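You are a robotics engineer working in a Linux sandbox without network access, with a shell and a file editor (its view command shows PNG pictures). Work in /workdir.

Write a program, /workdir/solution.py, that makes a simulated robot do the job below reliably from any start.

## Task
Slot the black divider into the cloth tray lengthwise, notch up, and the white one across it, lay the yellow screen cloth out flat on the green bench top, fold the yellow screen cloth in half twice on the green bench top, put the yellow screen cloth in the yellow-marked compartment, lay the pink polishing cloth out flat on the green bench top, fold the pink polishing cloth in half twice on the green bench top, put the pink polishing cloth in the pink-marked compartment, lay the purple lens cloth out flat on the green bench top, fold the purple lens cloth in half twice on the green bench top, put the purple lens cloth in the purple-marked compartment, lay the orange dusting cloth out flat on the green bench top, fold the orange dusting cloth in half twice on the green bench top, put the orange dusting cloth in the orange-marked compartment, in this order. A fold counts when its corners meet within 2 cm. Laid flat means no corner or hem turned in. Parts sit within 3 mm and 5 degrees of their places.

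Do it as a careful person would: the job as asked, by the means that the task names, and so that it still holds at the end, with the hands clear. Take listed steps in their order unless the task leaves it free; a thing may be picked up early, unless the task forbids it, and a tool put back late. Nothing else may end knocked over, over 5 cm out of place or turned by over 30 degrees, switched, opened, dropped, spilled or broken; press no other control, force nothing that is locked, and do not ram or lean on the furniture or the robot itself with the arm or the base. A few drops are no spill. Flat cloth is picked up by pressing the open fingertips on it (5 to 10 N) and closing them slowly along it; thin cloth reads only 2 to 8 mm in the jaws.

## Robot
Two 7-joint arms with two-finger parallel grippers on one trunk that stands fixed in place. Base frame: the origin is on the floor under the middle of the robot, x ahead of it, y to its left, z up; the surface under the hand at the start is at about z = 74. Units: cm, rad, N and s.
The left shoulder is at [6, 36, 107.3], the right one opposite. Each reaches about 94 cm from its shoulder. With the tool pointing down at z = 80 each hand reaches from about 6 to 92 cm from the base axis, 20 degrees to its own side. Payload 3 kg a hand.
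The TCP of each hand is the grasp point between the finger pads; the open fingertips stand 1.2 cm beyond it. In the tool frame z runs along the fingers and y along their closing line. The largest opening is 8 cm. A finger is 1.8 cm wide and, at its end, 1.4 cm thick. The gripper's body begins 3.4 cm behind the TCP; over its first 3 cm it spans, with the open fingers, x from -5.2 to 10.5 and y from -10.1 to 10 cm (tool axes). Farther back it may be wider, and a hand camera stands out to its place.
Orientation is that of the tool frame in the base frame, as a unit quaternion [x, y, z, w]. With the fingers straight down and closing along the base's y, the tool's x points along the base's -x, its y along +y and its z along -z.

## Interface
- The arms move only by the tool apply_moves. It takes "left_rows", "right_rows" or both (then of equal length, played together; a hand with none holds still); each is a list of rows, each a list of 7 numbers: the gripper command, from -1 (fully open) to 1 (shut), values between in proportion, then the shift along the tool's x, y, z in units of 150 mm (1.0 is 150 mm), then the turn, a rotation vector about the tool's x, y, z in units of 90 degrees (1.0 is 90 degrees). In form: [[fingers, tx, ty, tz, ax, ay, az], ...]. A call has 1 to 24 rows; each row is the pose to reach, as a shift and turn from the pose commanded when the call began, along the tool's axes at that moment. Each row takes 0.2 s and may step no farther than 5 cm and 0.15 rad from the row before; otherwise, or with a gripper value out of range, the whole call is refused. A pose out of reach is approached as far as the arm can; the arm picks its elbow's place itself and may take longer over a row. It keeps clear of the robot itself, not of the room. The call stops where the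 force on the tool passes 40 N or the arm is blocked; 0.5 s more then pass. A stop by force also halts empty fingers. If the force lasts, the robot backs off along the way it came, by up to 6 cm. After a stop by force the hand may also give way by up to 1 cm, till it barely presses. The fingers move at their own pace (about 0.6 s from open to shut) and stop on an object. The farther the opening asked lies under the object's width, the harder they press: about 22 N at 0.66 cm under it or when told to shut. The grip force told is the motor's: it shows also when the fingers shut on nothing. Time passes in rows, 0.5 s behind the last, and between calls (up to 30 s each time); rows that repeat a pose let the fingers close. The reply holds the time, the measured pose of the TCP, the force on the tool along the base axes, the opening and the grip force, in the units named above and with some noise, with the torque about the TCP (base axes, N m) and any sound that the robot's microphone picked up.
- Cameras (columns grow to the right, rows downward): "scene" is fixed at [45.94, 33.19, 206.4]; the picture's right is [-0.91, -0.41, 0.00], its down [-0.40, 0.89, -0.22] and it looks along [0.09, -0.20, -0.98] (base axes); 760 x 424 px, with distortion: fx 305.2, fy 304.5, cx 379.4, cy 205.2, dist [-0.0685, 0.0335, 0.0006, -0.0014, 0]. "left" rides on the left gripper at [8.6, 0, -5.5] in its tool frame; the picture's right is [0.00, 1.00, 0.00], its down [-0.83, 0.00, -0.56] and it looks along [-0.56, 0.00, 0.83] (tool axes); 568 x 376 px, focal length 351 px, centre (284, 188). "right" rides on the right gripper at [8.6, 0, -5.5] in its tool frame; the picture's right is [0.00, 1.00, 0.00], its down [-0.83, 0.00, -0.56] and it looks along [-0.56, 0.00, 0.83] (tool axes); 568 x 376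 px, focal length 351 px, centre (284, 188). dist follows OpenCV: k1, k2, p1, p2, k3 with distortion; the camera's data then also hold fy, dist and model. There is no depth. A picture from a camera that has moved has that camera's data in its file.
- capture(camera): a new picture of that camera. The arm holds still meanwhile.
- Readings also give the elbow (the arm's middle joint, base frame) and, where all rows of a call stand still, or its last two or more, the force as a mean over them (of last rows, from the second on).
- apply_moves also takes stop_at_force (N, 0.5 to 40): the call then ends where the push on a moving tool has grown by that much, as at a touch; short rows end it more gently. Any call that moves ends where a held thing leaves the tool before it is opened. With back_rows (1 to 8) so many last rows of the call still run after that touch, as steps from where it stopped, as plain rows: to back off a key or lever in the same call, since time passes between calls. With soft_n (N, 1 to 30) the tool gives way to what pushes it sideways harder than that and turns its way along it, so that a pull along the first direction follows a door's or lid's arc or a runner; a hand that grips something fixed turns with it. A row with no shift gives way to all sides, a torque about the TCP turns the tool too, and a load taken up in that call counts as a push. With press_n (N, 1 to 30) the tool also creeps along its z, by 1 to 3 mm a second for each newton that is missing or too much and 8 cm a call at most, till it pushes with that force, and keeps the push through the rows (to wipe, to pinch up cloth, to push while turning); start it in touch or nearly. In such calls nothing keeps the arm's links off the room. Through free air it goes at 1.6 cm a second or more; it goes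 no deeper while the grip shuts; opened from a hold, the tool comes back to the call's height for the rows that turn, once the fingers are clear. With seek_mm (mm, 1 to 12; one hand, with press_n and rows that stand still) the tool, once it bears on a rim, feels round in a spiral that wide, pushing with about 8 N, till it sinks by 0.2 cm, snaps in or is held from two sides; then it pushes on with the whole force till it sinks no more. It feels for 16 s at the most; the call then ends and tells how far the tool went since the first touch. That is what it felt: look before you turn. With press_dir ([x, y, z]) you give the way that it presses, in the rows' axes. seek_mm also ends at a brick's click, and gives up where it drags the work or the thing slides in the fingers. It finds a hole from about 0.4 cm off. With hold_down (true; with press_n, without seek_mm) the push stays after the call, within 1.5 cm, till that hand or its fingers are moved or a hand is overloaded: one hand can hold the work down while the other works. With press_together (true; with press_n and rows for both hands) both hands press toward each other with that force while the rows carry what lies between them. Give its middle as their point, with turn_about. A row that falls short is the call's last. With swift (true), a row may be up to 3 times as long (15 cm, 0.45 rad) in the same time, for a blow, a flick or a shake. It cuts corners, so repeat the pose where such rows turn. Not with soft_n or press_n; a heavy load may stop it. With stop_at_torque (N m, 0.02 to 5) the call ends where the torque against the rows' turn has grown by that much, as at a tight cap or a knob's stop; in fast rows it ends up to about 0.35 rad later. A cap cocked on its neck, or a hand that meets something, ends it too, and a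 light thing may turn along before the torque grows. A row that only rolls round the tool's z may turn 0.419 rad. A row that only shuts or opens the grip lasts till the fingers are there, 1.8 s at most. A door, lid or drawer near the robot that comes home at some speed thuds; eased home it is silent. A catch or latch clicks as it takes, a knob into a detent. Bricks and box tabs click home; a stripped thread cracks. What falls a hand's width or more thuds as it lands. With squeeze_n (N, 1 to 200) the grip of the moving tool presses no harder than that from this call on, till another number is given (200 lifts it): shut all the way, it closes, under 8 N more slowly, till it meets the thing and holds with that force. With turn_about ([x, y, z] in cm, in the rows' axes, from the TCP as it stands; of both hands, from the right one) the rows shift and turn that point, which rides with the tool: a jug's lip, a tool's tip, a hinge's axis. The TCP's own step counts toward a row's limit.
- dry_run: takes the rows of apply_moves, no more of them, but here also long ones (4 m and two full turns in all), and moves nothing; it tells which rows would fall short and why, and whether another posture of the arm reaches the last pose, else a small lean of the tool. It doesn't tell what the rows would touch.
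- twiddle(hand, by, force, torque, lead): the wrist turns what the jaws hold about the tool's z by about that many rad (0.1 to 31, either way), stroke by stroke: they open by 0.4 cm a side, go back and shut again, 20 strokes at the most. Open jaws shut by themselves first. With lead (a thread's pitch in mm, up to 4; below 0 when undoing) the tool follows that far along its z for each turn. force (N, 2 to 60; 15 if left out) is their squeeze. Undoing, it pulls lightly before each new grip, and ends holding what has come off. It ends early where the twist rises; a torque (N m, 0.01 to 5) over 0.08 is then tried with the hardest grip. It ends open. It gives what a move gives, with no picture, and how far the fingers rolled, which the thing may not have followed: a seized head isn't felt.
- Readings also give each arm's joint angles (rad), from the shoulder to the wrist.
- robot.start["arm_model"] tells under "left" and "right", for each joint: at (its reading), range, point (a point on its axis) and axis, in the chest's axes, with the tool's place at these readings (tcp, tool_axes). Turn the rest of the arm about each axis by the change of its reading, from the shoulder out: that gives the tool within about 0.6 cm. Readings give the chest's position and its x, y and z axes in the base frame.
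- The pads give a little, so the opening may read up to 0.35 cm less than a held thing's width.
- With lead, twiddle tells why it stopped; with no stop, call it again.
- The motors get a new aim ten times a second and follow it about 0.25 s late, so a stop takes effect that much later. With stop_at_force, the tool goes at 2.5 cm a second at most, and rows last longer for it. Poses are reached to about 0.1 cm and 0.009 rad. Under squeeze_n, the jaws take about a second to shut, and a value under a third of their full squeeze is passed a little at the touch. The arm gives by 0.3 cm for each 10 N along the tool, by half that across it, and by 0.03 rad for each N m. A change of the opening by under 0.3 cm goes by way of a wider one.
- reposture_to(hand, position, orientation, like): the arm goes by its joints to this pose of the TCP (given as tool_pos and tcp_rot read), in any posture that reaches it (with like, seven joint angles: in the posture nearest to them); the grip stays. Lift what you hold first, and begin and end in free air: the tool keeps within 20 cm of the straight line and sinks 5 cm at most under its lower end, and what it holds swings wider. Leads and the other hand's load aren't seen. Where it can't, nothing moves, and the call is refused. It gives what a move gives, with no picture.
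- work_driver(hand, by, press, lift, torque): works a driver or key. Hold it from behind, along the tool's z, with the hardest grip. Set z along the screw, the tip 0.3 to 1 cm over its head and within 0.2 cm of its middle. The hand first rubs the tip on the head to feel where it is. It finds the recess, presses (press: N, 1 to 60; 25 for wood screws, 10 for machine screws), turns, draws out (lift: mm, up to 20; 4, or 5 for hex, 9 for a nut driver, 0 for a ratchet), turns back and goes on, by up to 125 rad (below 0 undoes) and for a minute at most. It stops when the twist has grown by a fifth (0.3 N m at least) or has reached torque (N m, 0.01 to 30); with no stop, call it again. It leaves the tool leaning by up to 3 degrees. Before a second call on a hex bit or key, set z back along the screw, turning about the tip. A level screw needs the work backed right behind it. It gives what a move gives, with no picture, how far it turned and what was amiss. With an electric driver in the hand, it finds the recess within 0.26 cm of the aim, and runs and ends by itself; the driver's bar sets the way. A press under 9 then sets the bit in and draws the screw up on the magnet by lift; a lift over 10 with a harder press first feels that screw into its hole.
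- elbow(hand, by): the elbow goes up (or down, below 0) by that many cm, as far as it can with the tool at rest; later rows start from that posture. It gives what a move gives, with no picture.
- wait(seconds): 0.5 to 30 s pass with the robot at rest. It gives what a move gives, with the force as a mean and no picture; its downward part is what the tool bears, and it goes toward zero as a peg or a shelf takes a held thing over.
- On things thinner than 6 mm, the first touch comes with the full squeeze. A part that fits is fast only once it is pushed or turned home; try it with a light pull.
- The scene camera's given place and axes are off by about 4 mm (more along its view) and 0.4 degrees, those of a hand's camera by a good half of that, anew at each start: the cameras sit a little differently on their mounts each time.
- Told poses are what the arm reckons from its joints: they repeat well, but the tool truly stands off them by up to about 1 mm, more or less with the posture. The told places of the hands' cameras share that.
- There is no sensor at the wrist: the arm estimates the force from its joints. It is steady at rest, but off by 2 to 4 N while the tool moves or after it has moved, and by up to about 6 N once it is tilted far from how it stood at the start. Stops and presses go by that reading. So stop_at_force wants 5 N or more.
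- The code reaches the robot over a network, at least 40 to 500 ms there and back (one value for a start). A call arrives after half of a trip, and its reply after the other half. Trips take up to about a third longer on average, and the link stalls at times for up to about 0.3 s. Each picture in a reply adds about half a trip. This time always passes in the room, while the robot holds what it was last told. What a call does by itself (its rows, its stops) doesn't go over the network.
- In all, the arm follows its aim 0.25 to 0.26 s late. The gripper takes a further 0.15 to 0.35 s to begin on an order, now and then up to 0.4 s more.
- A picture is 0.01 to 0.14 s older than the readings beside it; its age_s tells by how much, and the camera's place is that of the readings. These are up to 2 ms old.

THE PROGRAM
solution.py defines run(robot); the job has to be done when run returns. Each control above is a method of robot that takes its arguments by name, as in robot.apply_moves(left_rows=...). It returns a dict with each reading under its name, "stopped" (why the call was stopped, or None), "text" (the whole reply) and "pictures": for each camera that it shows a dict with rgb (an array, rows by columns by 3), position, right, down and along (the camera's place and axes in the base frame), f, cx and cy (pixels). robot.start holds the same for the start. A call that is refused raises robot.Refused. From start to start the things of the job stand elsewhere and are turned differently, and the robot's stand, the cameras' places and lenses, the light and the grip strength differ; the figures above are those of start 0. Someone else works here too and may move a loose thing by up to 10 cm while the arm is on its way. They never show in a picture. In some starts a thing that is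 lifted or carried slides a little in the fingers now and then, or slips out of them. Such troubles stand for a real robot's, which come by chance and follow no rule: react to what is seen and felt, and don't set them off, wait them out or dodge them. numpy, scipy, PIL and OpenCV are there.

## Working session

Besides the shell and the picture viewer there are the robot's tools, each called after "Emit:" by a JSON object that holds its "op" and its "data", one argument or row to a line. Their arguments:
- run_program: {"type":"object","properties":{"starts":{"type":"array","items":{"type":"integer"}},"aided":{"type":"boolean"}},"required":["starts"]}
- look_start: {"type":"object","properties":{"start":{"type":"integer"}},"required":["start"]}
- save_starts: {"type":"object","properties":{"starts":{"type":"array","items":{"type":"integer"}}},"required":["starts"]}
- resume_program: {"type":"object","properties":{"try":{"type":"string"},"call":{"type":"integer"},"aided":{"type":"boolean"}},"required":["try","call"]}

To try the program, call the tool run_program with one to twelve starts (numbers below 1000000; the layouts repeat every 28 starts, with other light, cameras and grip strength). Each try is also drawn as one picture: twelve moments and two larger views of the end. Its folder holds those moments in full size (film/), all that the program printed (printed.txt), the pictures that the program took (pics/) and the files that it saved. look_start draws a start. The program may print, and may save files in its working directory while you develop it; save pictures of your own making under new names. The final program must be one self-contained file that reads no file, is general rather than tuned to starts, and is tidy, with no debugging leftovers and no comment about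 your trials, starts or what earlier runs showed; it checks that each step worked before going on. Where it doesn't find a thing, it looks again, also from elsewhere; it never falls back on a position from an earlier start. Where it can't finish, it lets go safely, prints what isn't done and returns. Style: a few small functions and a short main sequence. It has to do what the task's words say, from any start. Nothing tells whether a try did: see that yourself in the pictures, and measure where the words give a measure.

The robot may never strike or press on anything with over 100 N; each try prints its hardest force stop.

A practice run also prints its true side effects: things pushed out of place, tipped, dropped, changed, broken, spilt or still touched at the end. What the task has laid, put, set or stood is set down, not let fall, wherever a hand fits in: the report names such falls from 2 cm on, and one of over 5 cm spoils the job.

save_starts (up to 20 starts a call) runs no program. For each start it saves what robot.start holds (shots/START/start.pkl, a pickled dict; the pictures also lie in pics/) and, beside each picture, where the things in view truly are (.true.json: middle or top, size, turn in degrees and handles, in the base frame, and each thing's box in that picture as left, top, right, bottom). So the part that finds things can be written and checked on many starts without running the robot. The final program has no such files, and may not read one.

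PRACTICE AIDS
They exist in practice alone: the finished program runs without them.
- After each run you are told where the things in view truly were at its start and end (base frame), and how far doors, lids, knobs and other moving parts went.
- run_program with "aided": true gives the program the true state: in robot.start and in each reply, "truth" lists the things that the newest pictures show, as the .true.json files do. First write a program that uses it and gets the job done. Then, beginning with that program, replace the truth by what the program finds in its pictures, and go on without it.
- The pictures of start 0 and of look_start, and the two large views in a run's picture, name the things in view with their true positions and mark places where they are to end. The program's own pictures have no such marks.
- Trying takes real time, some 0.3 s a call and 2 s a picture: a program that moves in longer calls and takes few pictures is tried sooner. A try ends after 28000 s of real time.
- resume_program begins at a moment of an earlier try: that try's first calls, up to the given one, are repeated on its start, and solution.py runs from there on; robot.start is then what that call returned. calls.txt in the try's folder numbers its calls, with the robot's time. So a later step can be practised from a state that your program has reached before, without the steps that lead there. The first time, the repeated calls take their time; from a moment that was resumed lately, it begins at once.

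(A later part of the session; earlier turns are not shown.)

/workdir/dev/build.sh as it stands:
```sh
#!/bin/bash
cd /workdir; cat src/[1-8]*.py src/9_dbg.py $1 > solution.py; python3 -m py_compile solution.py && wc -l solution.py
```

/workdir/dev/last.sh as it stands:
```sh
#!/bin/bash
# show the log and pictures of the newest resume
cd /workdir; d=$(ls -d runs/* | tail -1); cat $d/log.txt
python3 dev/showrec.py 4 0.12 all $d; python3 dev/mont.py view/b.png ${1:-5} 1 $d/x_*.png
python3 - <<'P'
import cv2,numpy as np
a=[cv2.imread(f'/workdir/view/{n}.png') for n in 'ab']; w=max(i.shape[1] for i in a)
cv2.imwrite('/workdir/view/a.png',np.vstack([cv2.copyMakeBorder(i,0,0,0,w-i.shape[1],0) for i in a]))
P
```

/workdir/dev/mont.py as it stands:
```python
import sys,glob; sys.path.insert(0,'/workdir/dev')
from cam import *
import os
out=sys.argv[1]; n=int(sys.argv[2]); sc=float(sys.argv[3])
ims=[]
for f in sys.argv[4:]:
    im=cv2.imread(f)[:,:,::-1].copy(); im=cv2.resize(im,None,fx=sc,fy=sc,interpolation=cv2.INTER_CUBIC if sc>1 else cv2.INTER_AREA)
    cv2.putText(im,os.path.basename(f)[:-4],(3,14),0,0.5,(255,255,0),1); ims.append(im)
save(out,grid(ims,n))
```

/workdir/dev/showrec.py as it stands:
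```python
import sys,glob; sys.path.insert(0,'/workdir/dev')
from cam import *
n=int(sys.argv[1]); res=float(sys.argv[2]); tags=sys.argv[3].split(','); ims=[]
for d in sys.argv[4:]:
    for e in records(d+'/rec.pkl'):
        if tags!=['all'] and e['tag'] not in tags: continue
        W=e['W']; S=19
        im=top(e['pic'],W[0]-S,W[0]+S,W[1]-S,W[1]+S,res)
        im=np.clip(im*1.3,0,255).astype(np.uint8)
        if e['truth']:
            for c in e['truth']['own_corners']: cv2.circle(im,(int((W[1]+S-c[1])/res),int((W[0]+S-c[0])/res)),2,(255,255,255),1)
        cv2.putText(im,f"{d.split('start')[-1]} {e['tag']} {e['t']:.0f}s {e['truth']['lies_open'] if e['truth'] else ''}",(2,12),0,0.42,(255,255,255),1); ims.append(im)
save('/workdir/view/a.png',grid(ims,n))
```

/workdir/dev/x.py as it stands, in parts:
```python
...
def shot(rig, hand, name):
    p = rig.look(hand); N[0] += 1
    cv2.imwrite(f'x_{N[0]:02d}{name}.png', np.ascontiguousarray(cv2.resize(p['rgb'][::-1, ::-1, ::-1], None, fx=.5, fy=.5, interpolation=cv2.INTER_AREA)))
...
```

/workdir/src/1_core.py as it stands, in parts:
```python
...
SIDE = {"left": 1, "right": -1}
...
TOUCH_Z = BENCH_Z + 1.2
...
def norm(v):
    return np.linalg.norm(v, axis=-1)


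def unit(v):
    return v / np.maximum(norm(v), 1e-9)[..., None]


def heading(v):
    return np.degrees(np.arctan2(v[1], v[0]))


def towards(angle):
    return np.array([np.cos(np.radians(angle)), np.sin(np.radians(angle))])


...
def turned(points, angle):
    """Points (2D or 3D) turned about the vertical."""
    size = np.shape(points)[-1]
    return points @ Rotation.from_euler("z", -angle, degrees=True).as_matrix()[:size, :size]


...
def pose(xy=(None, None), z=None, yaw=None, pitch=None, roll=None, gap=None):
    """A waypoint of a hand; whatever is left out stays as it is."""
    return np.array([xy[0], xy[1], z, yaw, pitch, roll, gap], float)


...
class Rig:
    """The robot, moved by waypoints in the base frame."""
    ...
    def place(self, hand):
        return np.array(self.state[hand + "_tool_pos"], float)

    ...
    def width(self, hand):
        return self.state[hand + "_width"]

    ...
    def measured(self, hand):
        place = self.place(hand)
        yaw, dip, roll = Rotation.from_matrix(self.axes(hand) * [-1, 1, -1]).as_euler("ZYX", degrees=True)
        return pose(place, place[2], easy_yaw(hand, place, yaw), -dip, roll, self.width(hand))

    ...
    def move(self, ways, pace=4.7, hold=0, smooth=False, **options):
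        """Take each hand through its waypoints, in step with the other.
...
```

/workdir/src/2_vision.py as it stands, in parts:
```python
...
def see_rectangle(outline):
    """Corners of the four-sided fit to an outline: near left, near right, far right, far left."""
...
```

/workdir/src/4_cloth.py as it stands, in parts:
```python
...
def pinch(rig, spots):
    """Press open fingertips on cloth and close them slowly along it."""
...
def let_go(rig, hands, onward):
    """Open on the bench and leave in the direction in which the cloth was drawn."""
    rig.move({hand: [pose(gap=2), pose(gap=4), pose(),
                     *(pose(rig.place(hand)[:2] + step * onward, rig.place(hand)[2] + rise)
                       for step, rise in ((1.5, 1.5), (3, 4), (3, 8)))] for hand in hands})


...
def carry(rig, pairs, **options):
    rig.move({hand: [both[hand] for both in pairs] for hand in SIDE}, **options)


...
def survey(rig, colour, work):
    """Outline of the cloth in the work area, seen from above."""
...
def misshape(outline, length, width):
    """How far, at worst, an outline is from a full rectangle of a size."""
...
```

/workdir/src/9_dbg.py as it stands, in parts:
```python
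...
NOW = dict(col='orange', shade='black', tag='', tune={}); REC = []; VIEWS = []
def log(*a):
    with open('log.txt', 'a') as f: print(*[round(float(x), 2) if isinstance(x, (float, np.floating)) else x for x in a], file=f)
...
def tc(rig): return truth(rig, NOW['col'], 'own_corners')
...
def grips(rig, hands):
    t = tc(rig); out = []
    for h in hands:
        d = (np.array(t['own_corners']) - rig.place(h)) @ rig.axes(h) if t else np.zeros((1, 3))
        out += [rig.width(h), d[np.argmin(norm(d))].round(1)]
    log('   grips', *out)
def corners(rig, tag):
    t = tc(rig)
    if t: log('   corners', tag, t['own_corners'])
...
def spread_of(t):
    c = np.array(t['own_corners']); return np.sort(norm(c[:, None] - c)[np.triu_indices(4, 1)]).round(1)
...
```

View /workdir/view/a.png

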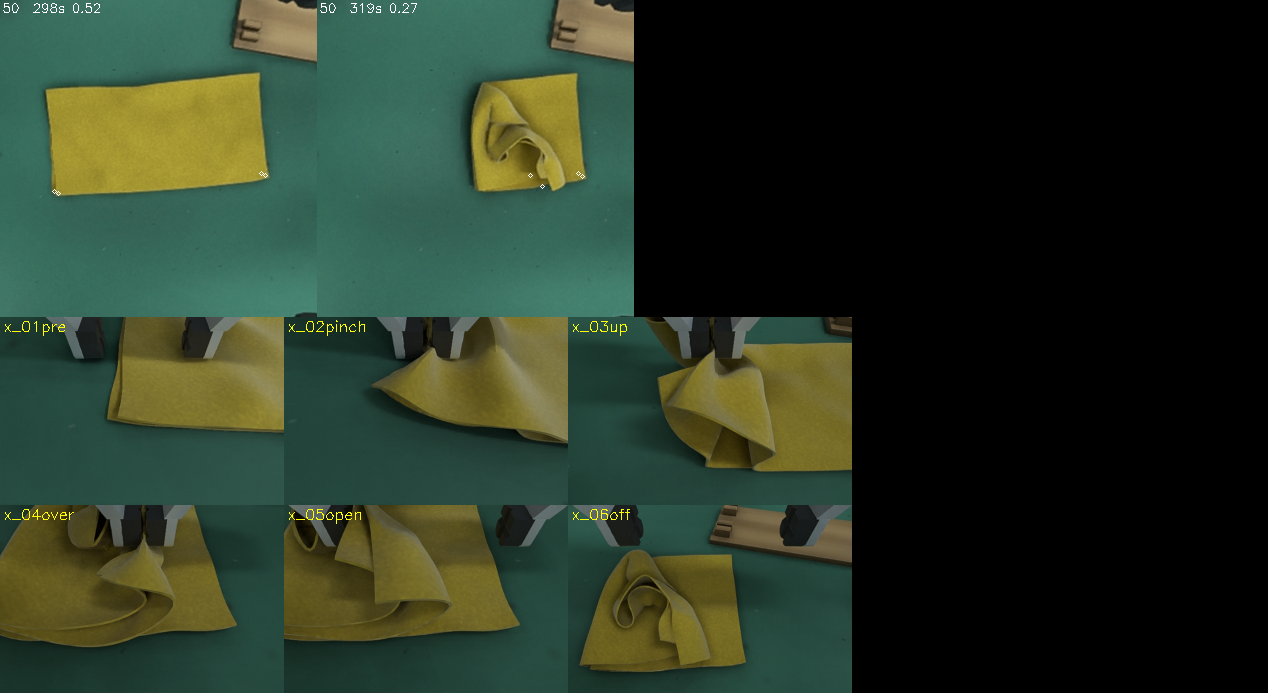

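```bash
cd /workdir
cat >> dev/x.py <<'E'
def pinch4(rig, spots, force=6, **kw):
    rig.move({hand: [spot + [0, 0, 9, 0, 0, 0, 0], spot + [0, 0, 1.5, 0, 0, 0, 0], spot] for hand, spot in spots.items()})
    t = rig.state['t']; gap = max(s[6] for s in spots.values())
    if kw.pop('shots', 0):
        for h in spots: shot(rig, h, 'pre')
    if rig.move({hand: [pose()] + [pose(gap=g) for g in np.linspace(gap, 0, int(gap / 0.35) + 1)] for hand in spots}, press_n=force, **kw): log('STOP', rig.state['stopped'][:70]); rig.move({h: [pose(gap=0)] for h in spots})
    log('pinched %.1fs' % (rig.state['t'] - t), [(rig.measured(h)[[2, 5, 6]], rig.state[h + '_force']) for h in spots])
def pair(middle, z, yaw, span, lean=3, gap=None):
    return {hand: pose(middle - SIDE[hand] * span / 2 * towards(yaw), z, yaw + 90 - 90 * SIDE[hand], lean, 0, gap) for hand in SIDE}
def drape(rig, mid, yaw, span, lean, end, angle, tag):
    carry(rig, [pair(mid, TOUCH_Z + 3, yaw, span, lean)], pace=1.5)
    grips(rig, SIDE)
    if tag: shot(rig, 'left', 'up'); shot(rig, 'right', 'up')
    u = towards(angle)
    carry(rig, [pair(mid, TOUCH_Z + 13, yaw, span, lean), pair(end - 15 * u, TOUCH_Z + 13, angle - 90, span, lean)], pace=2, hold=2)
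    corners(rig, 'hang')
    if tag: shot(rig, 'left', 'hang')
    carry(rig, [pair(end + (a - 15) * u, TOUCH_Z + h, angle - 90, span, lean) for a, h in ((0, 12), (1, 10), (5, 8), (9, 5), (13, 2.4), (15, 1.0))], pace=2)
    grips(rig, SIDE); corners(rig, 'laid')
    let_go(rig, SIDE, u)
def box_along(o, angle):
    c = o.mean(0); return turned(see_rectangle(np.float32(turned(o - c, -angle))), angle) + c
E
cat > dev/m2.py <<'E'
def run(robot):
    rig = Rig(robot); NOW['col'] = 'yellow'; work = np.array([48, 13.])
    try:
        o = survey(rig, 'yellow', work)
        nl, nr, fr, fl = see_rectangle(o); u = unit(fl + fr - nl - nr)
        l, r = (nl + fl) / 2, (nr + fr) / 2
        mid = (l + r) / 2 - 0.5 * u; span = norm(l - r) - 3.5; yaw = heading(r - l)
        pinch4(rig, pair(mid, TOUCH_Z + 0.45, yaw, span, 3, 4.5))
        drape(rig, mid, yaw, span, 3, work + 6 * towards(-35), -35, 0)
        o = survey(rig, 'yellow', work)
        nl, nr, fr, fl = box_along(o, -35); u = unit(fl + fr - nl - nr); c = (nl + nr + fl + fr) / 4
        a, b = turned(o - c, -heading(u)).T; near = a[(abs(b) < 3) & (a < 0)].mean(); far = a[(abs(b) < 3) & (a > 0)].mean(); log(near, far)
        l, r = c + (near + 0.55) * u, c + (far - 1.2) * u
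        mid = (l + r) / 2; span = norm(l - r); yaw = heading(r - l)
        carry(rig, [pair(mid, TOUCH_Z + 12, yaw, span + 14, 15, 4.5)])
        pinch4(rig, pair(mid, TOUCH_Z + 0.7, yaw, span, 15, 4.5), shots=1)
        shot(rig, 'left', 'pinch'); shot(rig, 'right', 'pinch'); corners(rig, 'pinch')
        drape(rig, mid, yaw, span, 15, work + [6, 0], 0, 1)
        o = survey(rig, 'yellow', work); misshape(o, 12, 12)
    except Exception:
        log(traceback.format_exc())
E
bash dev/build.sh "dev/x.py dev/m2.py"
```

```text
947 solution.py
```

Emit:
{"op": "resume_program", "data": {
  "try": "013_start50",
  "call": 121,
  "aided": true
}}

```text
start 50: the program ran to its end; ended at 336 s after 26 calls; force stops 0; side effects: none; picture: runs/018_start50/film.png
truly, at the start (base frame, cm): black divider middle [69.1, -6.8, 76.5], turned -100.0 degrees; white divider middle [74.2, -7.7, 76.5], turned -100.0 degrees; yellow screen cloth middle [35.2, 27.4, 75.7], its own corners [[38.9, 26.5, 74.1], [34.3, 35.1, 74.1], [31.3, 21.8, 74.6], [36.6, 16.1, 74.2]], 22% lying open; green bench top top [63.0, 2.5, 74.0], turned 90.0 degrees; yellow-marked compartment top [36.3, -22.8, 74.4], turned -90.0 degrees; pink polishing cloth middle [37.8, 51.6, 75.8], its own corners [[39.9, 44.9, 74.1], [32.3, 53.0, 74.1], [33.4, 63.5, 74.1], [42.4, 48.2, 74.2]], 38% lying open; pink-marked compartment top [53.7, -22.8, 74.4], turned -90.0 degrees; purple lens cloth middle [60.9, 49.3, 75.3], its own corners [[62.4, 53.9, 74.1], [57.9, 59.3, 74.1], [47.7, 52.9, 74.8], [59.2, 43.7, 74.1]], 42% lying open; purple-marked compartment top [36.3, -39.2, 74.4], turned -90.0 degrees; orange dusting cloth middle [66.6, 24.5, 75.9], its own corners [[62.3, 18.2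, 75.2], [57.8, 25.1, 74.1], [61.3, 23.1, 77.9], [78.6, 26.3, 74.1]], 26% lying open; orange-marked compartment top [53.7, -39.2, 74.4], turned -90.0 degrees; cloth tray middle [45.0, -31.0, 76.0], turned -90.0 degrees; divider stand middle [71.6, -7.3, 75.0], turned -100.0 degrees
truly, at the end (base frame, cm): black divider middle [45.1, -30.9, 76.1], turned 180.0 degrees; white divider middle [45.1, -30.9, 76.1], turned -90.0 degrees; yellow screen cloth middle [49.1, 12.3, 74.6], its own corners [[41.5, 15.7, 74.7], [43.7, 17.5, 75.3], [43.3, 19.1, 74.1], [46.2, 19.0, 74.1]], 28% lying open; green bench top top [63.0, 2.5, 74.0], turned 90.0 degrees; yellow-marked compartment top [36.4, -22.7, 74.4], turned -90.0 degrees; pink polishing cloth middle [37.8, 51.6, 75.8], its own corners [[39.9, 44.9, 74.1], [32.3, 53.0, 74.1], [33.4, 63.5, 74.1], [42.4, 48.2, 74.2]], 38% lying open; pink-marked compartment top [53.8, -22.7, 74.4], turned -90.0 degrees; purple lens cloth middle [60.9, 49.3, 75.3], its own corners [[62.4, 53.9, 74.1], [57.9, 59.3, 74.1], [47.7, 52.9, 74.8], [59.2, 43.7, 74.1]], 42% lying open; orange dusting cloth middle [82.4, 34.6, 76.3], its own corners [[77.9, 30.0, 75.0], [72.8, 35.2, 74.1], [77.1, 35.2, 79.5], [92.5, 36.5, 74.1]], 21% lying open; cloth tray middle [45.1, -30.9, 76.0], turned -90.0 degrees; divider stand middle [71.7, -7.3, 75.0], turned -100.0 degrees
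```

```bash
cd /workdir && bash dev/last.sh 4
```

```text
 survey yellow  t 279.1 area 622 (0.99, 75.6) [23.8 24.3 24.7 24.9 33.7 35.3]
   corners survey [[37.6, -1.6, 74.1], [61.6, 2.2, 74.4], [59.8, 25.9, 74.1], [35.3, 23.2, 74.6]]
pinched 9.6s [(array([75.47,  0.14,  0.26]), [-0.8, -0.2, 1.8]), (array([75.36, -0.21,  0.19]), [-1.2, 1.9, 3.6])]
   grips 0.26 [  1.4 -10.2   3.3] 0.19 [2.7 9.8 3.8]
   corners hang [[32.4, 7.2, 77.8], [34.4, 9.6, 74.7], [48.7, 28.9, 76.3], [45.0, 28.3, 76.4]]
   grips 0.26 [  3.  -10.4   1.8] 0.19 [ 2.6 10.4  2.1]
   corners laid [[36.9, 4.8, 74.1], [37.2, 7.2, 75.1], [52.2, 26.6, 74.2], [50.8, 25.5, 74.9]]
 survey yellow  t 305.9 area 320 (0.53, 75.7) [ 1.9  2.5 22.8 24.5 24.9 26.6]
   corners survey [[36.8, 4.9, 74.1], [37.2, 7.2, 75.1], [52.2, 26.6, 74.2], [50.8, 25.5, 74.9]]
-6.31 6.12
pinched 9.3s [(array([75.51,  0.05,  0.38]), [-11.2, 3.1, 19.3]), (array([75.54, -0.18,  0.24]), [1.0, 1.9, 4.3])]
   corners pinch [[38.8, 4.9, 74.1], [38.3, 7.8, 75.1], [50.5, 25.4, 74.2], [49.5, 24.0, 74.9]]
   grips 0.38 [1.6 8.4 3. ] 0.22 [-8.5  9.8  4.9]
   corners hang [[37.1, 14.4, 75.2], [37.5, 17.6, 76.7], [39.3, 19.2, 75.9], [40.9, 18.3, 78.3]]
   grips 0.43 [ 1.3 -7.8  2. ] 0.22 [-10.3   7.8   5.1]
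   corners laid [[41.9, 15.4, 74.7], [43.7, 17.4, 75.3], [43.3, 19.2, 74.1], [46.2, 19.0, 74.1]]
 survey yellow  t 336.2 area 173 (0.28, 76.3) [2.  2.9 2.9 3.2 3.9 5.8]
   corners survey [[41.5, 15.7, 74.7], [43.7, 17.5, 75.3], [43.3, 19.1, 74.1], [46.2, 19.0, 74.1]]
  shape [13.29 13.09 12.63 13.71] blunt 1.04 ragged 1.03
```

View /workdir/view/a.png

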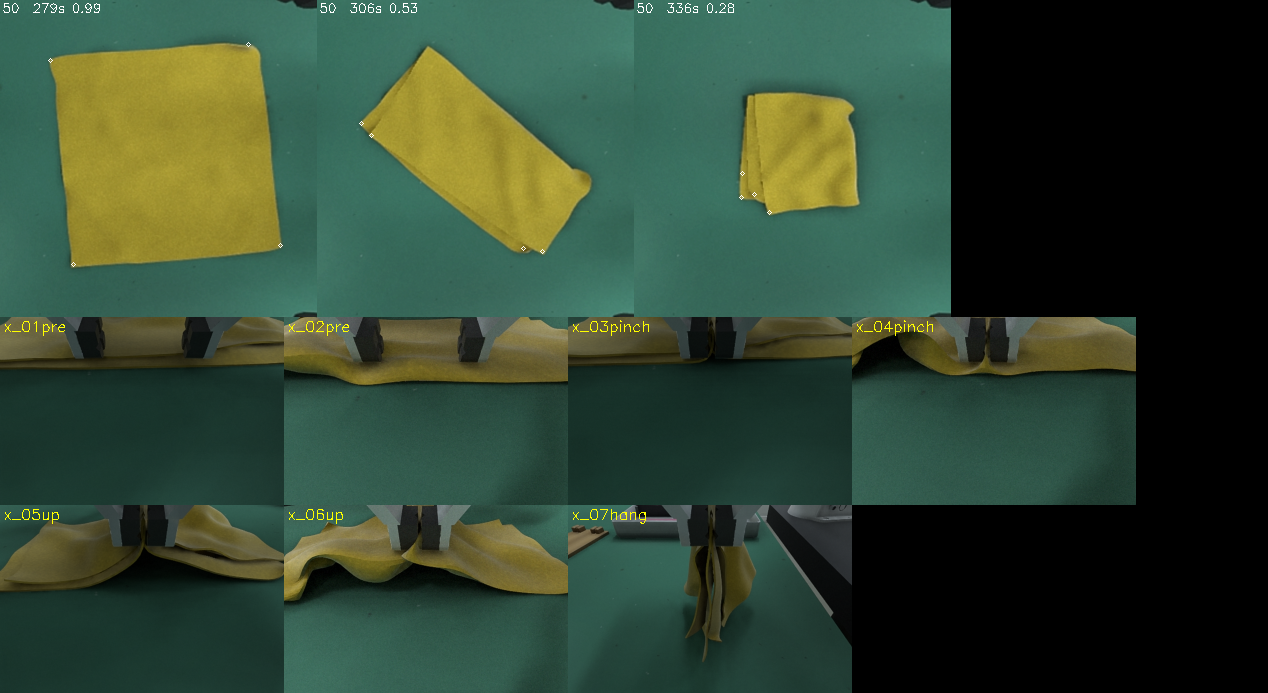

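```bash
cd /workdir
cat >> dev/x.py <<'E'
def stay(rig, hands):
    for h in hands: rig.aim[h][:6] = rig.measured(h)[:6]
def quiet(rig, ways, **kw):
    try: s = rig.move(ways, **kw)
    except Mishap: s = True
    if s: log('      STOP', rig.state['stopped'][:85])
    return s
def fz(rig, hands): return [(float(rig.place(h)[2]), rig.state[h + '_force'][2], rig.width(h)) for h in hands]
E
cat > dev/m2.py <<'E'
def run(robot):
    rig = Rig(robot); NOW['col'] = 'yellow'; work = np.array([48, 13.])
    try:
        o = survey(rig, 'yellow', work)
        for mode in ['step10', 'two10', 'shot10', 'pos', 'two10c', 'step15'] * 3:
            C = np.array(tc(rig)['own_corners'])[:, :2]; nr, fr, fl, nl = C; u = unit(fl + fr - nl - nr)
            l, r = (nl + fl) / 2, (nr + fr) / 2
            mid = (l + r) / 2; span = 21; yaw = heading(r - l); gap = 4.5
            carry(rig, [pair(mid, TOUCH_Z + h, yaw, span, 3, gap) for h in (4, 1.5, 0.45)], squeeze_n=200)
            t = rig.state['t']; steps = [pose(gap=g) for g in np.linspace(gap, 0, 5 if mode[-1] == 'c' else 13)[1:]]; rolls = [round(rig.measured(h)[5], 2) for h in SIDE]
            stay(rig, SIDE); pre = ''
            if mode[:4] == 'step': quiet(rig, {h: [pose(), pose()] + steps for h in SIDE}, press_n=int(mode[4:]))
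            elif mode == 'shot10': quiet(rig, {h: [pose(), pose(), pose(gap=0)] for h in SIDE}, press_n=10, squeeze_n=7)
            else:
                if mode == 'pos': quiet(rig, {h: [pose(z=TOUCH_Z - 0.1)] for h in SIDE}, pace=.2, hold=1)
                else: quiet(rig, {h: [pose()] * 3 for h in SIDE}, press_n=10)
                pre = fz(rig, SIDE); stay(rig, SIDE); quiet(rig, {h: steps for h in SIDE})
            D = (np.array(tc(rig)['own_corners'])[:, :2] - C) @ u
            log(mode, '%.1fs' % (rig.state['t'] - t), 'L err %.2f take %.1f R err %.2f take %.1f' % ((D[3] + D[2]) / 2, D[3] - D[2], (D[0] + D[1]) / 2, D[0] - D[1]), rolls, pre, fz(rig, SIDE))
            stay(rig, SIDE)
            quiet(rig, {h: [pose()] + [pose(gap=g) for g in np.linspace(0, gap + 1, 8)[1:]] for h in SIDE}, press_n=6)
            quiet(rig, {h: [pose(z=TOUCH_Z + 4, gap=gap + 1)] for h in SIDE})
            log('     after', spread_of(tc(rig)), tc(rig)['top_z'])
        o = survey(rig, 'yellow', work); shot(rig, 'left', 'end')
    except Exception:
        log(traceback.format_exc())
E
bash dev/build.sh "dev/x.py dev/m2.py"
```

```text
960 solution.py
```

Emit:
{"op": "resume_program", "data": {
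  "try": "013_start50",
  "call": 121,
  "aided": true
}}

```text
start 50: the program ran to its end; ended at 531 s after 86 calls; force stops 19, the hardest at 40 N; side effects: none; picture: runs/019_start50/film.png
truly, at the start (base frame, cm): black divider middle [69.1, -6.8, 76.5], turned -100.0 degrees; white divider middle [74.2, -7.7, 76.5], turned -100.0 degrees; yellow screen cloth middle [35.2, 27.4, 75.7], its own corners [[38.9, 26.5, 74.1], [34.3, 35.1, 74.1], [31.3, 21.8, 74.6], [36.6, 16.1, 74.2]], 22% lying open; green bench top top [63.0, 2.5, 74.0], turned 90.0 degrees; yellow-marked compartment top [36.3, -22.8, 74.4], turned -90.0 degrees; pink polishing cloth middle [37.8, 51.6, 75.8], its own corners [[39.9, 44.9, 74.1], [32.3, 53.0, 74.1], [33.4, 63.5, 74.1], [42.4, 48.2, 74.2]], 38% lying open; pink-marked compartment top [53.7, -22.8, 74.4], turned -90.0 degrees; purple lens cloth middle [60.9, 49.3, 75.3], its own corners [[62.4, 53.9, 74.1], [57.9, 59.3, 74.1], [47.7, 52.9, 74.8], [59.2, 43.7, 74.1]], 42% lying open; purple-marked compartment top [36.3, -39.2, 74.4], turned -90.0 degrees; orange dusting cloth middle [66.6, 24.5, 75.9], its own corners [[62.3, 18.2, 75.2], [57.8, 25.1, 74.1], [61.3, 23.1, 77.9], [78.6, 26.3, 74.1]], 26% lying open; orange-marked compartment top [53.7, -39.2, 74.4], turned -90.0 degrees; cloth tray middle [45.0, -31.0, 76.0], turned -90.0 degrees; divider stand middle [71.6, -7.3, 75.0], turned -100.0 degrees
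truly, at the end (base frame, cm): black divider middle [45.1, -30.9, 76.1], turned 180.0 degrees; white divider middle [45.1, -30.9, 76.1], turned -90.0 degrees; yellow screen cloth middle [45.0, 11.8, 74.4], its own corners [[41.3, -3.9, 74.2], [59.4, 6.0, 74.1], [48.8, 27.6, 74.1], [29.2, 17.4, 74.6]], 89% lying open; green bench top top [63.0, 2.5, 74.0], turned 90.0 degrees; yellow-marked compartment top [36.4, -22.7, 74.4], turned -90.0 degrees; pink polishing cloth middle [37.8, 51.6, 75.8], its own corners [[39.9, 44.9, 74.1], [32.3, 53.0, 74.1], [33.4, 63.5, 74.1], [42.4, 48.2, 74.2]], 38% lying open; pink-marked compartment top [53.8, -22.7, 74.4], turned -90.0 degrees; purple lens cloth middle [60.9, 49.3, 75.3], its own corners [[62.4, 53.9, 74.1], [57.9, 59.3, 74.1], [47.7, 52.9, 74.8], [59.2, 43.7, 74.1]], 42% lying open; orange dusting cloth middle [82.4, 34.6, 76.3], its own corners [[77.9, 30.0, 75.0], [72.8, 35.2, 74.1], [77.1, 35.2, 79.5], [92.5, 36.5, 74.1]], 21% lying open; cloth tray middle [45.1, -30.9, 76.0], turned -90.0 degrees; divider stand middle [71.7, -7.3, 75.0], turned -100.0 degrees
```

```bash
cd /workdir && bash dev/last.sh 4 | grep -v '!!'
```

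```text
 survey yellow  t 279.3 area 622 (0.99, 75.6) [23.8 24.3 24.7 24.9 33.7 35.3]
   corners survey [[37.6, -1.6, 74.1], [61.6, 2.2, 74.4], [59.8, 25.9, 74.1], [35.3, 23.2, 74.6]]
      STOP stopped in row 3 (left hand): the force on the tool passed its limit at 40 N (the rea
step10 1.4s L err 0.01 take 0.2 R err -0.02 take 0.4 [-0.28, 0.11]  [(75.5, 2.1, 3.89), (75.37, 0.9, 3.86)]
     after [21.2 22.9 24.1 24.5 32.1 33.5] 76.2
      STOP stopped in row 3 (left hand): the force on the tool passed its limit at 40 N (the rea
two10 8.2s L err 0.10 take 1.3 R err -0.03 take -0.1 [0.07, 0.15] [(75.5, 1.6, 4.46), (75.4, -0.6, 4.49)] [(75.48, 1.2, 0.24), (75.42, -1.6, 0.24)]
     after [21.2 23.1 24.1 24.2 32.3 33.3] 76.1
      STOP stopped in row 3 (left hand): the force on the tool passed its limit at 40 N (the rea
shot10 1.5s L err 0.00 take 0.0 R err -0.05 take -0.1 [0.04, 0.28]  [(75.46, 2.7, 3.6), (75.38, 1.8, 3.96)]
     after [20.7 23.5 24.1 24.5 32.4 33.3] 76.5
      STOP stopped in row 5 (left hand): the force on the tool passed its limit at 40 N (the rea
pos 7.4s L err 0.30 take 2.3 R err -0.18 take -0.4 [0.01, 0.02] [(75.42, 2.9, 4.49), (75.39, 0.4, 4.46)] [(75.46, 4.7, 0.24), (75.39, -0.9, 0.24)]
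     after [21.1 22.9 24.2 24.3 32.3 33.1] 76.2
      STOP stopped in row 3 (left hand): the force on the tool passed its limit at 40 N (the rea
two10c 13.6s L err 0.66 take 2.1 R err 0.00 take 0.0 [-0.11, -0.07] [(75.43, 0.9, 4.49), (75.39, 0.2, 4.49)] [(75.44, 3.4, 0.29), (75.38, 1.5, 0.26)]
     after [21.  23.  24.1 24.3 32.4 33. ] 76.3
      STOP stopped in row 3 (left hand): the force on the tool passed its limit at 40 N (the rea
step15 1.2s L err 0.00 take 0.0 R err 0.01 take -0.0 [0.09, 0.11]  [(75.51, 1.0, 4.51), (75.37, 0.6, 3.14)]
     after [21.  23.1 24.1 24.2 32.5 32.9] 76.3
      STOP stopped in row 3 (left hand): the force on the tool passed its limit at 40 N (the rea
step10 1.4s L err 0.17 take 0.1 R err 0.00 take 0.0 [-0.2, 0.36]  [(75.52, 1.7, 4.13), (75.38, 0.7, 3.84)]
     after [20.6 22.8 24.  24.3 32.4 32.6] 76.4
      STOP stopped in row 3 (left hand): the force on the tool passed its limit at 40 N (the rea
two10 9.6s L err 0.16 take 1.4 R err -0.25 take -0.3 [0.34, 0.15] [(75.44, 1.8, 4.49), (75.41, -0.1, 3.55)] [(75.44, 1.6, 0.24), (75.39, 2.0, 0.24)]
     after [20.7 23.2 24.1 24.2 32.6 32.7] 76.2
      STOP stopped in row 3 (left hand): the force on the tool passed its limit at 40 N (the rea
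shot10 1.3s L err 0.05 take 0.1 R err -0.01 take -0.0 [0.03, 0.26]  [(75.51, 0.7, 3.96), (75.4, 1.6, 3.89)]
     after [20.9 23.1 24.1 24.5 32.5 32.9] 76.3
      STOP stopped in row 5 (left hand): the force on the tool passed its limit at 40 N (the rea
pos 8.3s L err 0.50 take 2.0 R err -0.14 take -0.3 [-0.1, 0.09] [(75.51, 2.3, 4.46), (75.4, -0.8, 4.49)] [(75.44, 4.3, 0.24), (75.39, -1.3, 0.24)]
     after [21.1 23.  24.1 24.3 32.5 32.9] 76.2
      STOP stopped in row 3 (left hand): the force on the tool passed its limit at 40 N (the rea
two10c 8.9s L err 0.27 take 1.6 R err -0.16 take 0.2 [0.03, 0.09] [(75.44, 2.8, 4.46), (75.41, -0.7, 4.49)] [(75.46, 0.3, 0.26), (75.37, 2.0, 0.26)]
     after [20.8 22.9 24.1 24.4 32.5 32.7] 76.2
      STOP stopped in row 3 (left hand): the force on the tool passed its limit at 40 N (the rea
step15 1.2s L err 0.00 take 0.0 R err -0.05 take -0.1 [0.12, 0.18]  [(75.44, 6.6, 3.84), (75.39, 2.0, 3.84)]
     after [20.5 22.8 24.  24.5 32.3 32.6] 76.5
      STOP stopped in row 3 (left hand): the force on the tool passed its limit at 40 N (the rea
step10 1.3s L err 0.05 take -0.1 R err 0.00 take 0.0 [-0.2, 0.53]  [(75.53, -0.1, 3.84), (75.36, 2.5, 3.84)]
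     after [20.3 22.7 24.  24.4 32.2 32.5] 76.4
      STOP stopped in row 3 (left hand): the force on the tool passed its limit at 40 N (the rea
two10 9.8s L err 0.52 take 1.9 R err -0.09 take -0.4 [-0.3, 0.1] [(75.43, 4.4, 4.49), (75.42, 0.2, 4.46)] [(75.43, 2.8, 0.24), (75.37, 0.7, 0.24)]
      STOP stopped in row 1 (left hand): the force on the tool passed its limit at 40 N (the rea
     after [20.5 22.9 24.1 24.2 32.4 32.5] 76.3
      STOP stopped in row 3 (left hand): the force on the tool passed its limit at 40 N (the rea
shot10 1.3s L err 0.05 take 0.1 R err 0.00 take 0.0 [-0.2, 0.11]  [(75.44, 4.9, 4.03), (75.43, -1.3, 4.51)]
     after [20.5 23.  24.1 24.3 32.3 32.7] 76.3
      STOP stopped in row 5 (left hand): the force on the tool passed its limit at 40 N (the rea
pos 9.8s L err 0.47 take 2.0 R err -0.16 take -0.7 [0.05, -0.03] [(75.56, 2.1, 4.51), (75.4, -0.9, 4.46)] [(75.44, 1.4, 0.24), (75.43, 0.4, 0.24)]
     after [21.1 22.9 24.  24.2 32.4 32.9] 76.2
      STOP stopped in row 3 (left hand): the force on the tool passed its limit at 40 N (the rea
two10c 14.2s L err 0.48 take 2.0 R err -0.02 take -0.1 [-0.01, 0.29] [(75.53, -0.4, 4.49), (75.39, 1.7, 4.49)] [(75.44, 1.9, 0.29), (75.41, 1.0, 0.26)]
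     after [21.1 22.9 24.  24.3 32.4 32.9] 76.2
      STOP stopped in row 3 (left hand): the force on the tool passed its limit at 40 N (the rea
step15 1.2s L err 0.00 take 0.0 R err 0.00 take 0.0 [0.14, -0.08]  [(75.5, 1.2, 3.82), (75.36, 3.0, 3.79)]
     after [20.6 22.1 24.1 24.5 32.3 32.4] 76.5
 survey yellow  t 530.1 area 556 (0.89, 76.5) [20.6 22.1 24.1 24.5 32.3 32.4]
   corners survey [[41.3, -3.9, 74.2], [59.4, 6.0, 74.1], [48.8, 27.6, 74.1], [29.2, 17.4, 74.6]]
```

```bash
cd /workdir && sed -n '2,4p;6,8p;15,17p' runs/019_start50/trace.txt | cut -c1-330; grep -c '!!' runs/019_start50/log.txt; echo; grep -n press_n runs/018_start50/trace.txt runs/016_start50/trace.txt | cut -c1-300;  sed -n '3,4p;24,25p;35,36p' runs/014_start50/trace.txt | cut -c1-140; grep -h "limit" runs/019_start50/trace.txt | head -1 | cut -c250-
```

```text
282.0 l [ 47.77  22.87  75.61 -85.37   2.91  -0.28   4.49] F[-0.9  0.1  0. ] q[ 0.09  0.43  0.17  2.56 -0.13  0.14 -1.12] r [49.45  2.04 75.72 94.7   3.17  0.11  4.46] F[-0.3  0.   0.5] q[ 0.35  0.67  0.33  2.08 -0.39  0.42 -0.69] {'squeeze_n': 200} 
283.4 l [ 47.75  22.8   75.5  -85.38   2.84  -0.03   3.89] F[-0.5 -0.3  2.1] q[ 0.1   0.43  0.15  2.56 -0.14  0.14 -1.11] r [49.46  2.   75.37 94.78  3.17  0.11  3.86] F[-1.1  0.5  0.9] q[ 0.35  0.68  0.33  2.08 -0.4   0.41 -0.69] {'press_n': 10} stopped in row 3 (left hand): the force on the tool passed its limit at 40 N (the r
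291.0 l [ 47.77  22.77  75.41 -85.29   2.75  -0.11   5.45] F[-2.3  0.1  4.1] q[ 0.1   0.43  0.15  2.56 -0.14  0.14 -1.11] r [49.6   2.06 75.36 94.87  3.08  0.03  5.42] F[0.3 0.7 4.5] q[ 0.35  0.68  0.33  2.07 -0.4   0.41 -0.69] {'press_n': 6} 
293.3 l [ 47.23  22.65  75.7  -83.84   3.17   0.07   4.46] F[-1.9 -0.5  0. ] q[ 0.09  0.42  0.17  2.58 -0.13  0.13 -1.09] r [49.63  1.73 75.74 96.32  3.09  0.15  4.49] F[-0.6  1.3  0.7] q[ 0.33  0.67  0.34  2.08 -0.4   0.42 -0.72] {'squeeze_n': 200} 
294.6 l [ 47.28  22.67  75.5  -83.84   3.01   0.08   4.46] F[-0.4 -0.9  1.6] q[ 0.1   0.43  0.16  2.57 -0.14  0.13 -1.09] r [49.65  1.75 75.4  96.32  3.09  0.15  4.49] F[-1.   0.2 -0.6] q[ 0.34  0.68  0.34  2.08 -0.4   0.42 -0.72] {'press_n': 10} stopped in row 3 (left hand): the force on the tool passed its limit at 40 N (the r
301.5 l [ 47.3   22.7   75.48 -83.84   2.84   0.09   0.24] F[-3.3  0.1  1.2] q[ 0.11  0.43  0.15  2.57 -0.14  0.13 -1.08] r [49.65  1.73 75.42 96.32  3.01  0.08  0.24] F[-0.8  0.4 -1.6] q[ 0.34  0.68  0.33  2.08 -0.41  0.42 -0.71] {} 
315.7 l [ 46.34  22.31  75.73 -80.67   2.85   0.01   4.49] F[-1.6 -0.2  1.3] q[ 0.11  0.41  0.16  2.6  -0.16  0.12 -1.  ] r [49.7   1.83 75.8  99.33  2.69  0.02  4.44] F[-0.3 -0.6  0. ] q[ 0.32  0.68  0.35  2.07 -0.42  0.44 -0.75] {'squeeze_n': 200} 
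317.8 l [ 46.34  22.29  75.42 -80.67   2.69   0.02   4.49] F[-1.7  1.   2.9] q[ 0.12  0.42  0.15  2.6  -0.16  0.11 -0.99] r [49.7   1.83 75.39 99.33  2.61  0.11  4.46] F[-0.5 -1.7  0.4] q[ 0.33  0.69  0.34  2.07 -0.42  0.43 -0.75] {} stopped in row 5 (left hand): the force on the tool passed its limit at 40 N (the readings are f
323.1 l [ 46.39  22.27  75.46 -80.66   2.58  -0.21   0.24] F[-2.6  0.4  4.7] q[ 0.12  0.42  0.15  2.59 -0.16  0.12 -0.99] r [49.73  1.83 75.39 99.33  2.44 -0.04  0.24] F[ 0.4 -0.1 -0.9] q[ 0.33  0.69  0.34  2.07 -0.43  0.43 -0.75] {} 
4

runs/018_start50/trace.txt:3:291.6 l [ 47.26  22.68  75.47 -85.38   2.52   0.14   0.26] F[-0.8 -0.2  1.8] q[ 0.18  0.42  0.1   2.57 -0.01  0.13 -1.2 ] r [48.86  1.46 75.36 94.63  3.15 -0.21  0.19] F[-1.2  1.9  3.6] q[ 0.35  0.67  0.32  2.11 -0.41  0.39 -0.67] {'press_n': 6} 
runs/018_start50/trace.txt:11:321.6 l [ 44.04  16.5   75.51 -40.61  15.05   0.05   0.38] F[-11.2   3.1  19.3] q[ 0.13  0.5   0.39  2.68  0.43 -0.28 -0.69] r [ 52.02   9.72  75.54 139.53  15.13  -0.18   0.24] F[1.  1.9 4.3] q[ 0.33  0.87  0.43  1.75 -0.12  0.64 -1.7 ] {'press_n': 6} 
runs/016_start50/trace.txt:3:285.9 l [ 47.77  22.75  75.43 -85.87   2.35  -0.     0.26] F[-3.9 -1.   3.6] q[ 0.18  0.43  0.1   2.56 -0.02  0.14 -1.2 ] r [49.45  1.52 75.37 94.38  2.83 -0.19  0.34] F[ 0.7 -1.3  0. ] q[ 0.35  0.67  0.32  2.09 -0.41  0.41 -0.68] {'press_n': 7, 'squeeze_n': 7} stopped i
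runs/016_start50/trace.txt:10:307.1 l [55.16 12.81 75.49  4.36  0.45 -0.25  0.26] F[-2.5 -0.5 10.1] q[ 0.45  0.58 -0.    2.2   0.01  0.35  0.51] {'press_n': 9, 'squeeze_n': 7} 
284.5 l [ 58.58   3.72  75.39 -90.    -0.     0.16   4.49] F[-3.4  3.1  7.1] q[ 0.28  0.74  0.26  1.91 -0.35  0.53 -0.79] {} 
287.6 l [ 58.63   3.68  75.39 -90.08   0.24   0.41   2.86] F[-1.1  0.7  6.2] q[ 0.28  0.74  0.26  1.91 -0.35  0.53 -0.79] {} 
327.2 l [ 55.94  23.78  76.41 -90.08   0.24   0.57   0.26] F[-0.6 -2.3 10.1] q[-0.04  0.53  0.23  2.31 -0.35  0.33 -1.08] {} 
329.2 l [ 58.74  23.98  83.81 -89.67   0.4   -0.57   3.96] F[-2.  -0.3 -1.2] q[-0.13  0.39  0.34  2.24 -0.23  0.55 -1.18] {} 
opped in row 3 (left hand): the force on the tool passed its limit at 40 N (the readings are from after the stop); the commanded pose is now the measured one
```

```bash
cd /workdir
cat >> dev/x.py <<'E'
def press(rig, hands, depth=0.27, free=0.2):
    """creep down; returns per hand how much deeper it must still go"""
    stay(rig, hands); z0 = {h: rig.place(h)[2] for h in hands}
    quiet(rig, {h: [pose(z=z0[h] - free - 0.2)] for h in hands}, pace=0.06)
    stay(rig, hands)
    return {h: depth - (rig.place(h)[2] - (z0[h] - free - 0.2)) for h in hands}
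E
cat > dev/m2.py <<'E'
def run(robot):
    rig = Rig(robot); NOW['col'] = 'yellow'; work = np.array([48, 13.])
    try:
        o = survey(rig, 'yellow', work)
        for depth, n in [(.27, 12), (.27, 4), (.27, 1), (.4, 12), (.4, 1), (.18, 12)] * 2:
            C = np.array(tc(rig)['own_corners'])[:, :2]; nr, fr, fl, nl = C; u = unit(fl + fr - nl - nr)
            l, r = (nl + fl) / 2, (nr + fr) / 2
            mid = (l + r) / 2; span = 21; yaw = heading(r - l); gap = 4.5
            carry(rig, [pair(mid, TOUCH_Z + h, yaw, span, 3, gap) for h in (4, 1.5, 0.45)], squeeze_n=200)
            t = rig.state['t']; steps = [pose(gap=g) for g in np.linspace(gap, 0, n + 1)[1:]]
            more = press(rig, SIDE, depth); pre = fz(rig, SIDE); rolls = [round(rig.measured(h)[5], 2) for h in SIDE]
            quiet(rig, {h: [pose(z=rig.place(h)[2] - more[h]), pose()] + steps for h in SIDE}, pace=0.06, **({'squeeze_n': 7} if n == 1 else {}))
            D = (np.array(tc(rig)['own_corners'])[:, :2] - C) @ u
            log(depth, n, '%.1fs' % (rig.state['t'] - t), 'L err %.2f take %.1f R err %.2f take %.1f' % ((D[3] + D[2]) / 2, D[3] - D[2], (D[0] + D[1]) / 2, D[0] - D[1]), rolls, np.round(list(more.values()), 2), [p[:2] for p in pre], fz(rig, SIDE))
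            stay(rig, SIDE); s = np.sign((work - mid) @ u)
            carry(rig, [pair(mid + a * s * u, TOUCH_Z + h, yaw, span, 3, g) for a, h, g in ((0, .6, 0), (0, .6, 4), (0, .6, 4), (0, 4, 4), (7, 3, 2), (7.5, 1.2, 2), (7.5, .45, 2))])
            press(rig, SIDE)
            goal = pair(mid + 13.5 * s * u, None, yaw - np.clip(yaw + 90, -4, 4), span, 3)
            quiet(rig, {h: [goal[h], pose(), pose(z=TOUCH_Z + 1), pose(z=TOUCH_Z + 2)] for h in SIDE}, pace=1)
            log('     after', spread_of(tc(rig)), tc(rig)['top_z'])
        o = survey(rig, 'yellow', work); shot(rig, 'left', 'end')
    except Exception:
        log(traceback.format_exc())
E
bash dev/build.sh "dev/x.py dev/m2.py"
```

```text
963 solution.py
```

Emit:
{"op": "resume_program", "data": {
  "try": "013_start50",
  "call": 121,
  "aided": true
}}

```text
start 50: the program ran to its end; ended at 482 s after 77 calls; force stops 21, the hardest at 40 N; side effects: none; picture: runs/020_start50/film.png
truly, at the start (base frame, cm): black divider middle [69.1, -6.8, 76.5], turned -100.0 degrees; white divider middle [74.2, -7.7, 76.5], turned -100.0 degrees; yellow screen cloth middle [35.2, 27.4, 75.7], its own corners [[38.9, 26.5, 74.1], [34.3, 35.1, 74.1], [31.3, 21.8, 74.6], [36.6, 16.1, 74.2]], 22% lying open; green bench top top [63.0, 2.5, 74.0], turned 90.0 degrees; yellow-marked compartment top [36.3, -22.8, 74.4], turned -90.0 degrees; pink polishing cloth middle [37.8, 51.6, 75.8], its own corners [[39.9, 44.9, 74.1], [32.3, 53.0, 74.1], [33.4, 63.5, 74.1], [42.4, 48.2, 74.2]], 38% lying open; pink-marked compartment top [53.7, -22.8, 74.4], turned -90.0 degrees; purple lens cloth middle [60.9, 49.3, 75.3], its own corners [[62.4, 53.9, 74.1], [57.9, 59.3, 74.1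], [47.7, 52.9, 74.8], [59.2, 43.7, 74.1]], 42% lying open; purple-marked compartment top [36.3, -39.2, 74.4], turned -90.0 degrees; orange dusting cloth middle [66.6, 24.5, 75.9], its own corners [[62.3, 18.2, 75.2], [57.8, 25.1, 74.1], [61.3, 23.1, 77.9], [78.6, 26.3, 74.1]], 26% lying open; orange-marked compartment top [53.7, -39.2, 74.4], turned -90.0 degrees; cloth tray middle [45.0, -31.0, 76.0], turned -90.0 degrees; divider stand middle [71.6, -7.3, 75.0], turned -100.0 degrees
truly, at the end (base frame, cm): black divider middle [45.1, -30.9, 76.1], turned 180.0 degrees; white divider middle [45.1, -30.9, 76.1], turned -90.0 degrees; yellow screen cloth middle [46.7, 12.0, 74.1], its own corners [[36.5, -2.5, 74.1], [61.2, 2.1, 74.1], [56.8, 26.7, 74.1], [32.2, 22.1, 74.5]], 100% lying open; green bench top top [63.0, 2.5, 74.0], turned 90.0 degrees; yellow-marked compartment top [36.4, -22.7, 74.4], turned -90.0 degrees; pink polishing cloth middle [37.8, 51.6, 75.8], its own corners [[39.9, 44.9, 74.1], [32.3, 53.0, 74.1], [33.4, 63.5, 74.1], [42.4, 48.2, 74.2]], 38% lying open; pink-marked compartment top [53.8, -22.7, 74.4], turned -90.0 degrees; purple lens cloth middle [60.9, 49.3, 75.3], its own corners [[62.4, 53.9, 74.1], [57.9, 59.3, 74.1], [47.7, 52.9, 74.8], [59.2, 43.7, 74.1]], 42% lying open; orange dusting cloth middle [82.4, 34.6, 76.3], its own corners [[77.9, 30.0, 75.0], [72.8, 35.2, 74.1], [77.1, 35.2, 79.5], [92.5, 36.5, 74.1]], 21% lying open; cloth tray middle [45.1, -30.9, 76.0], turned -90.0 degrees; divider stand middle [71.7, -7.3, 75.0], turned -100.0 degrees
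```

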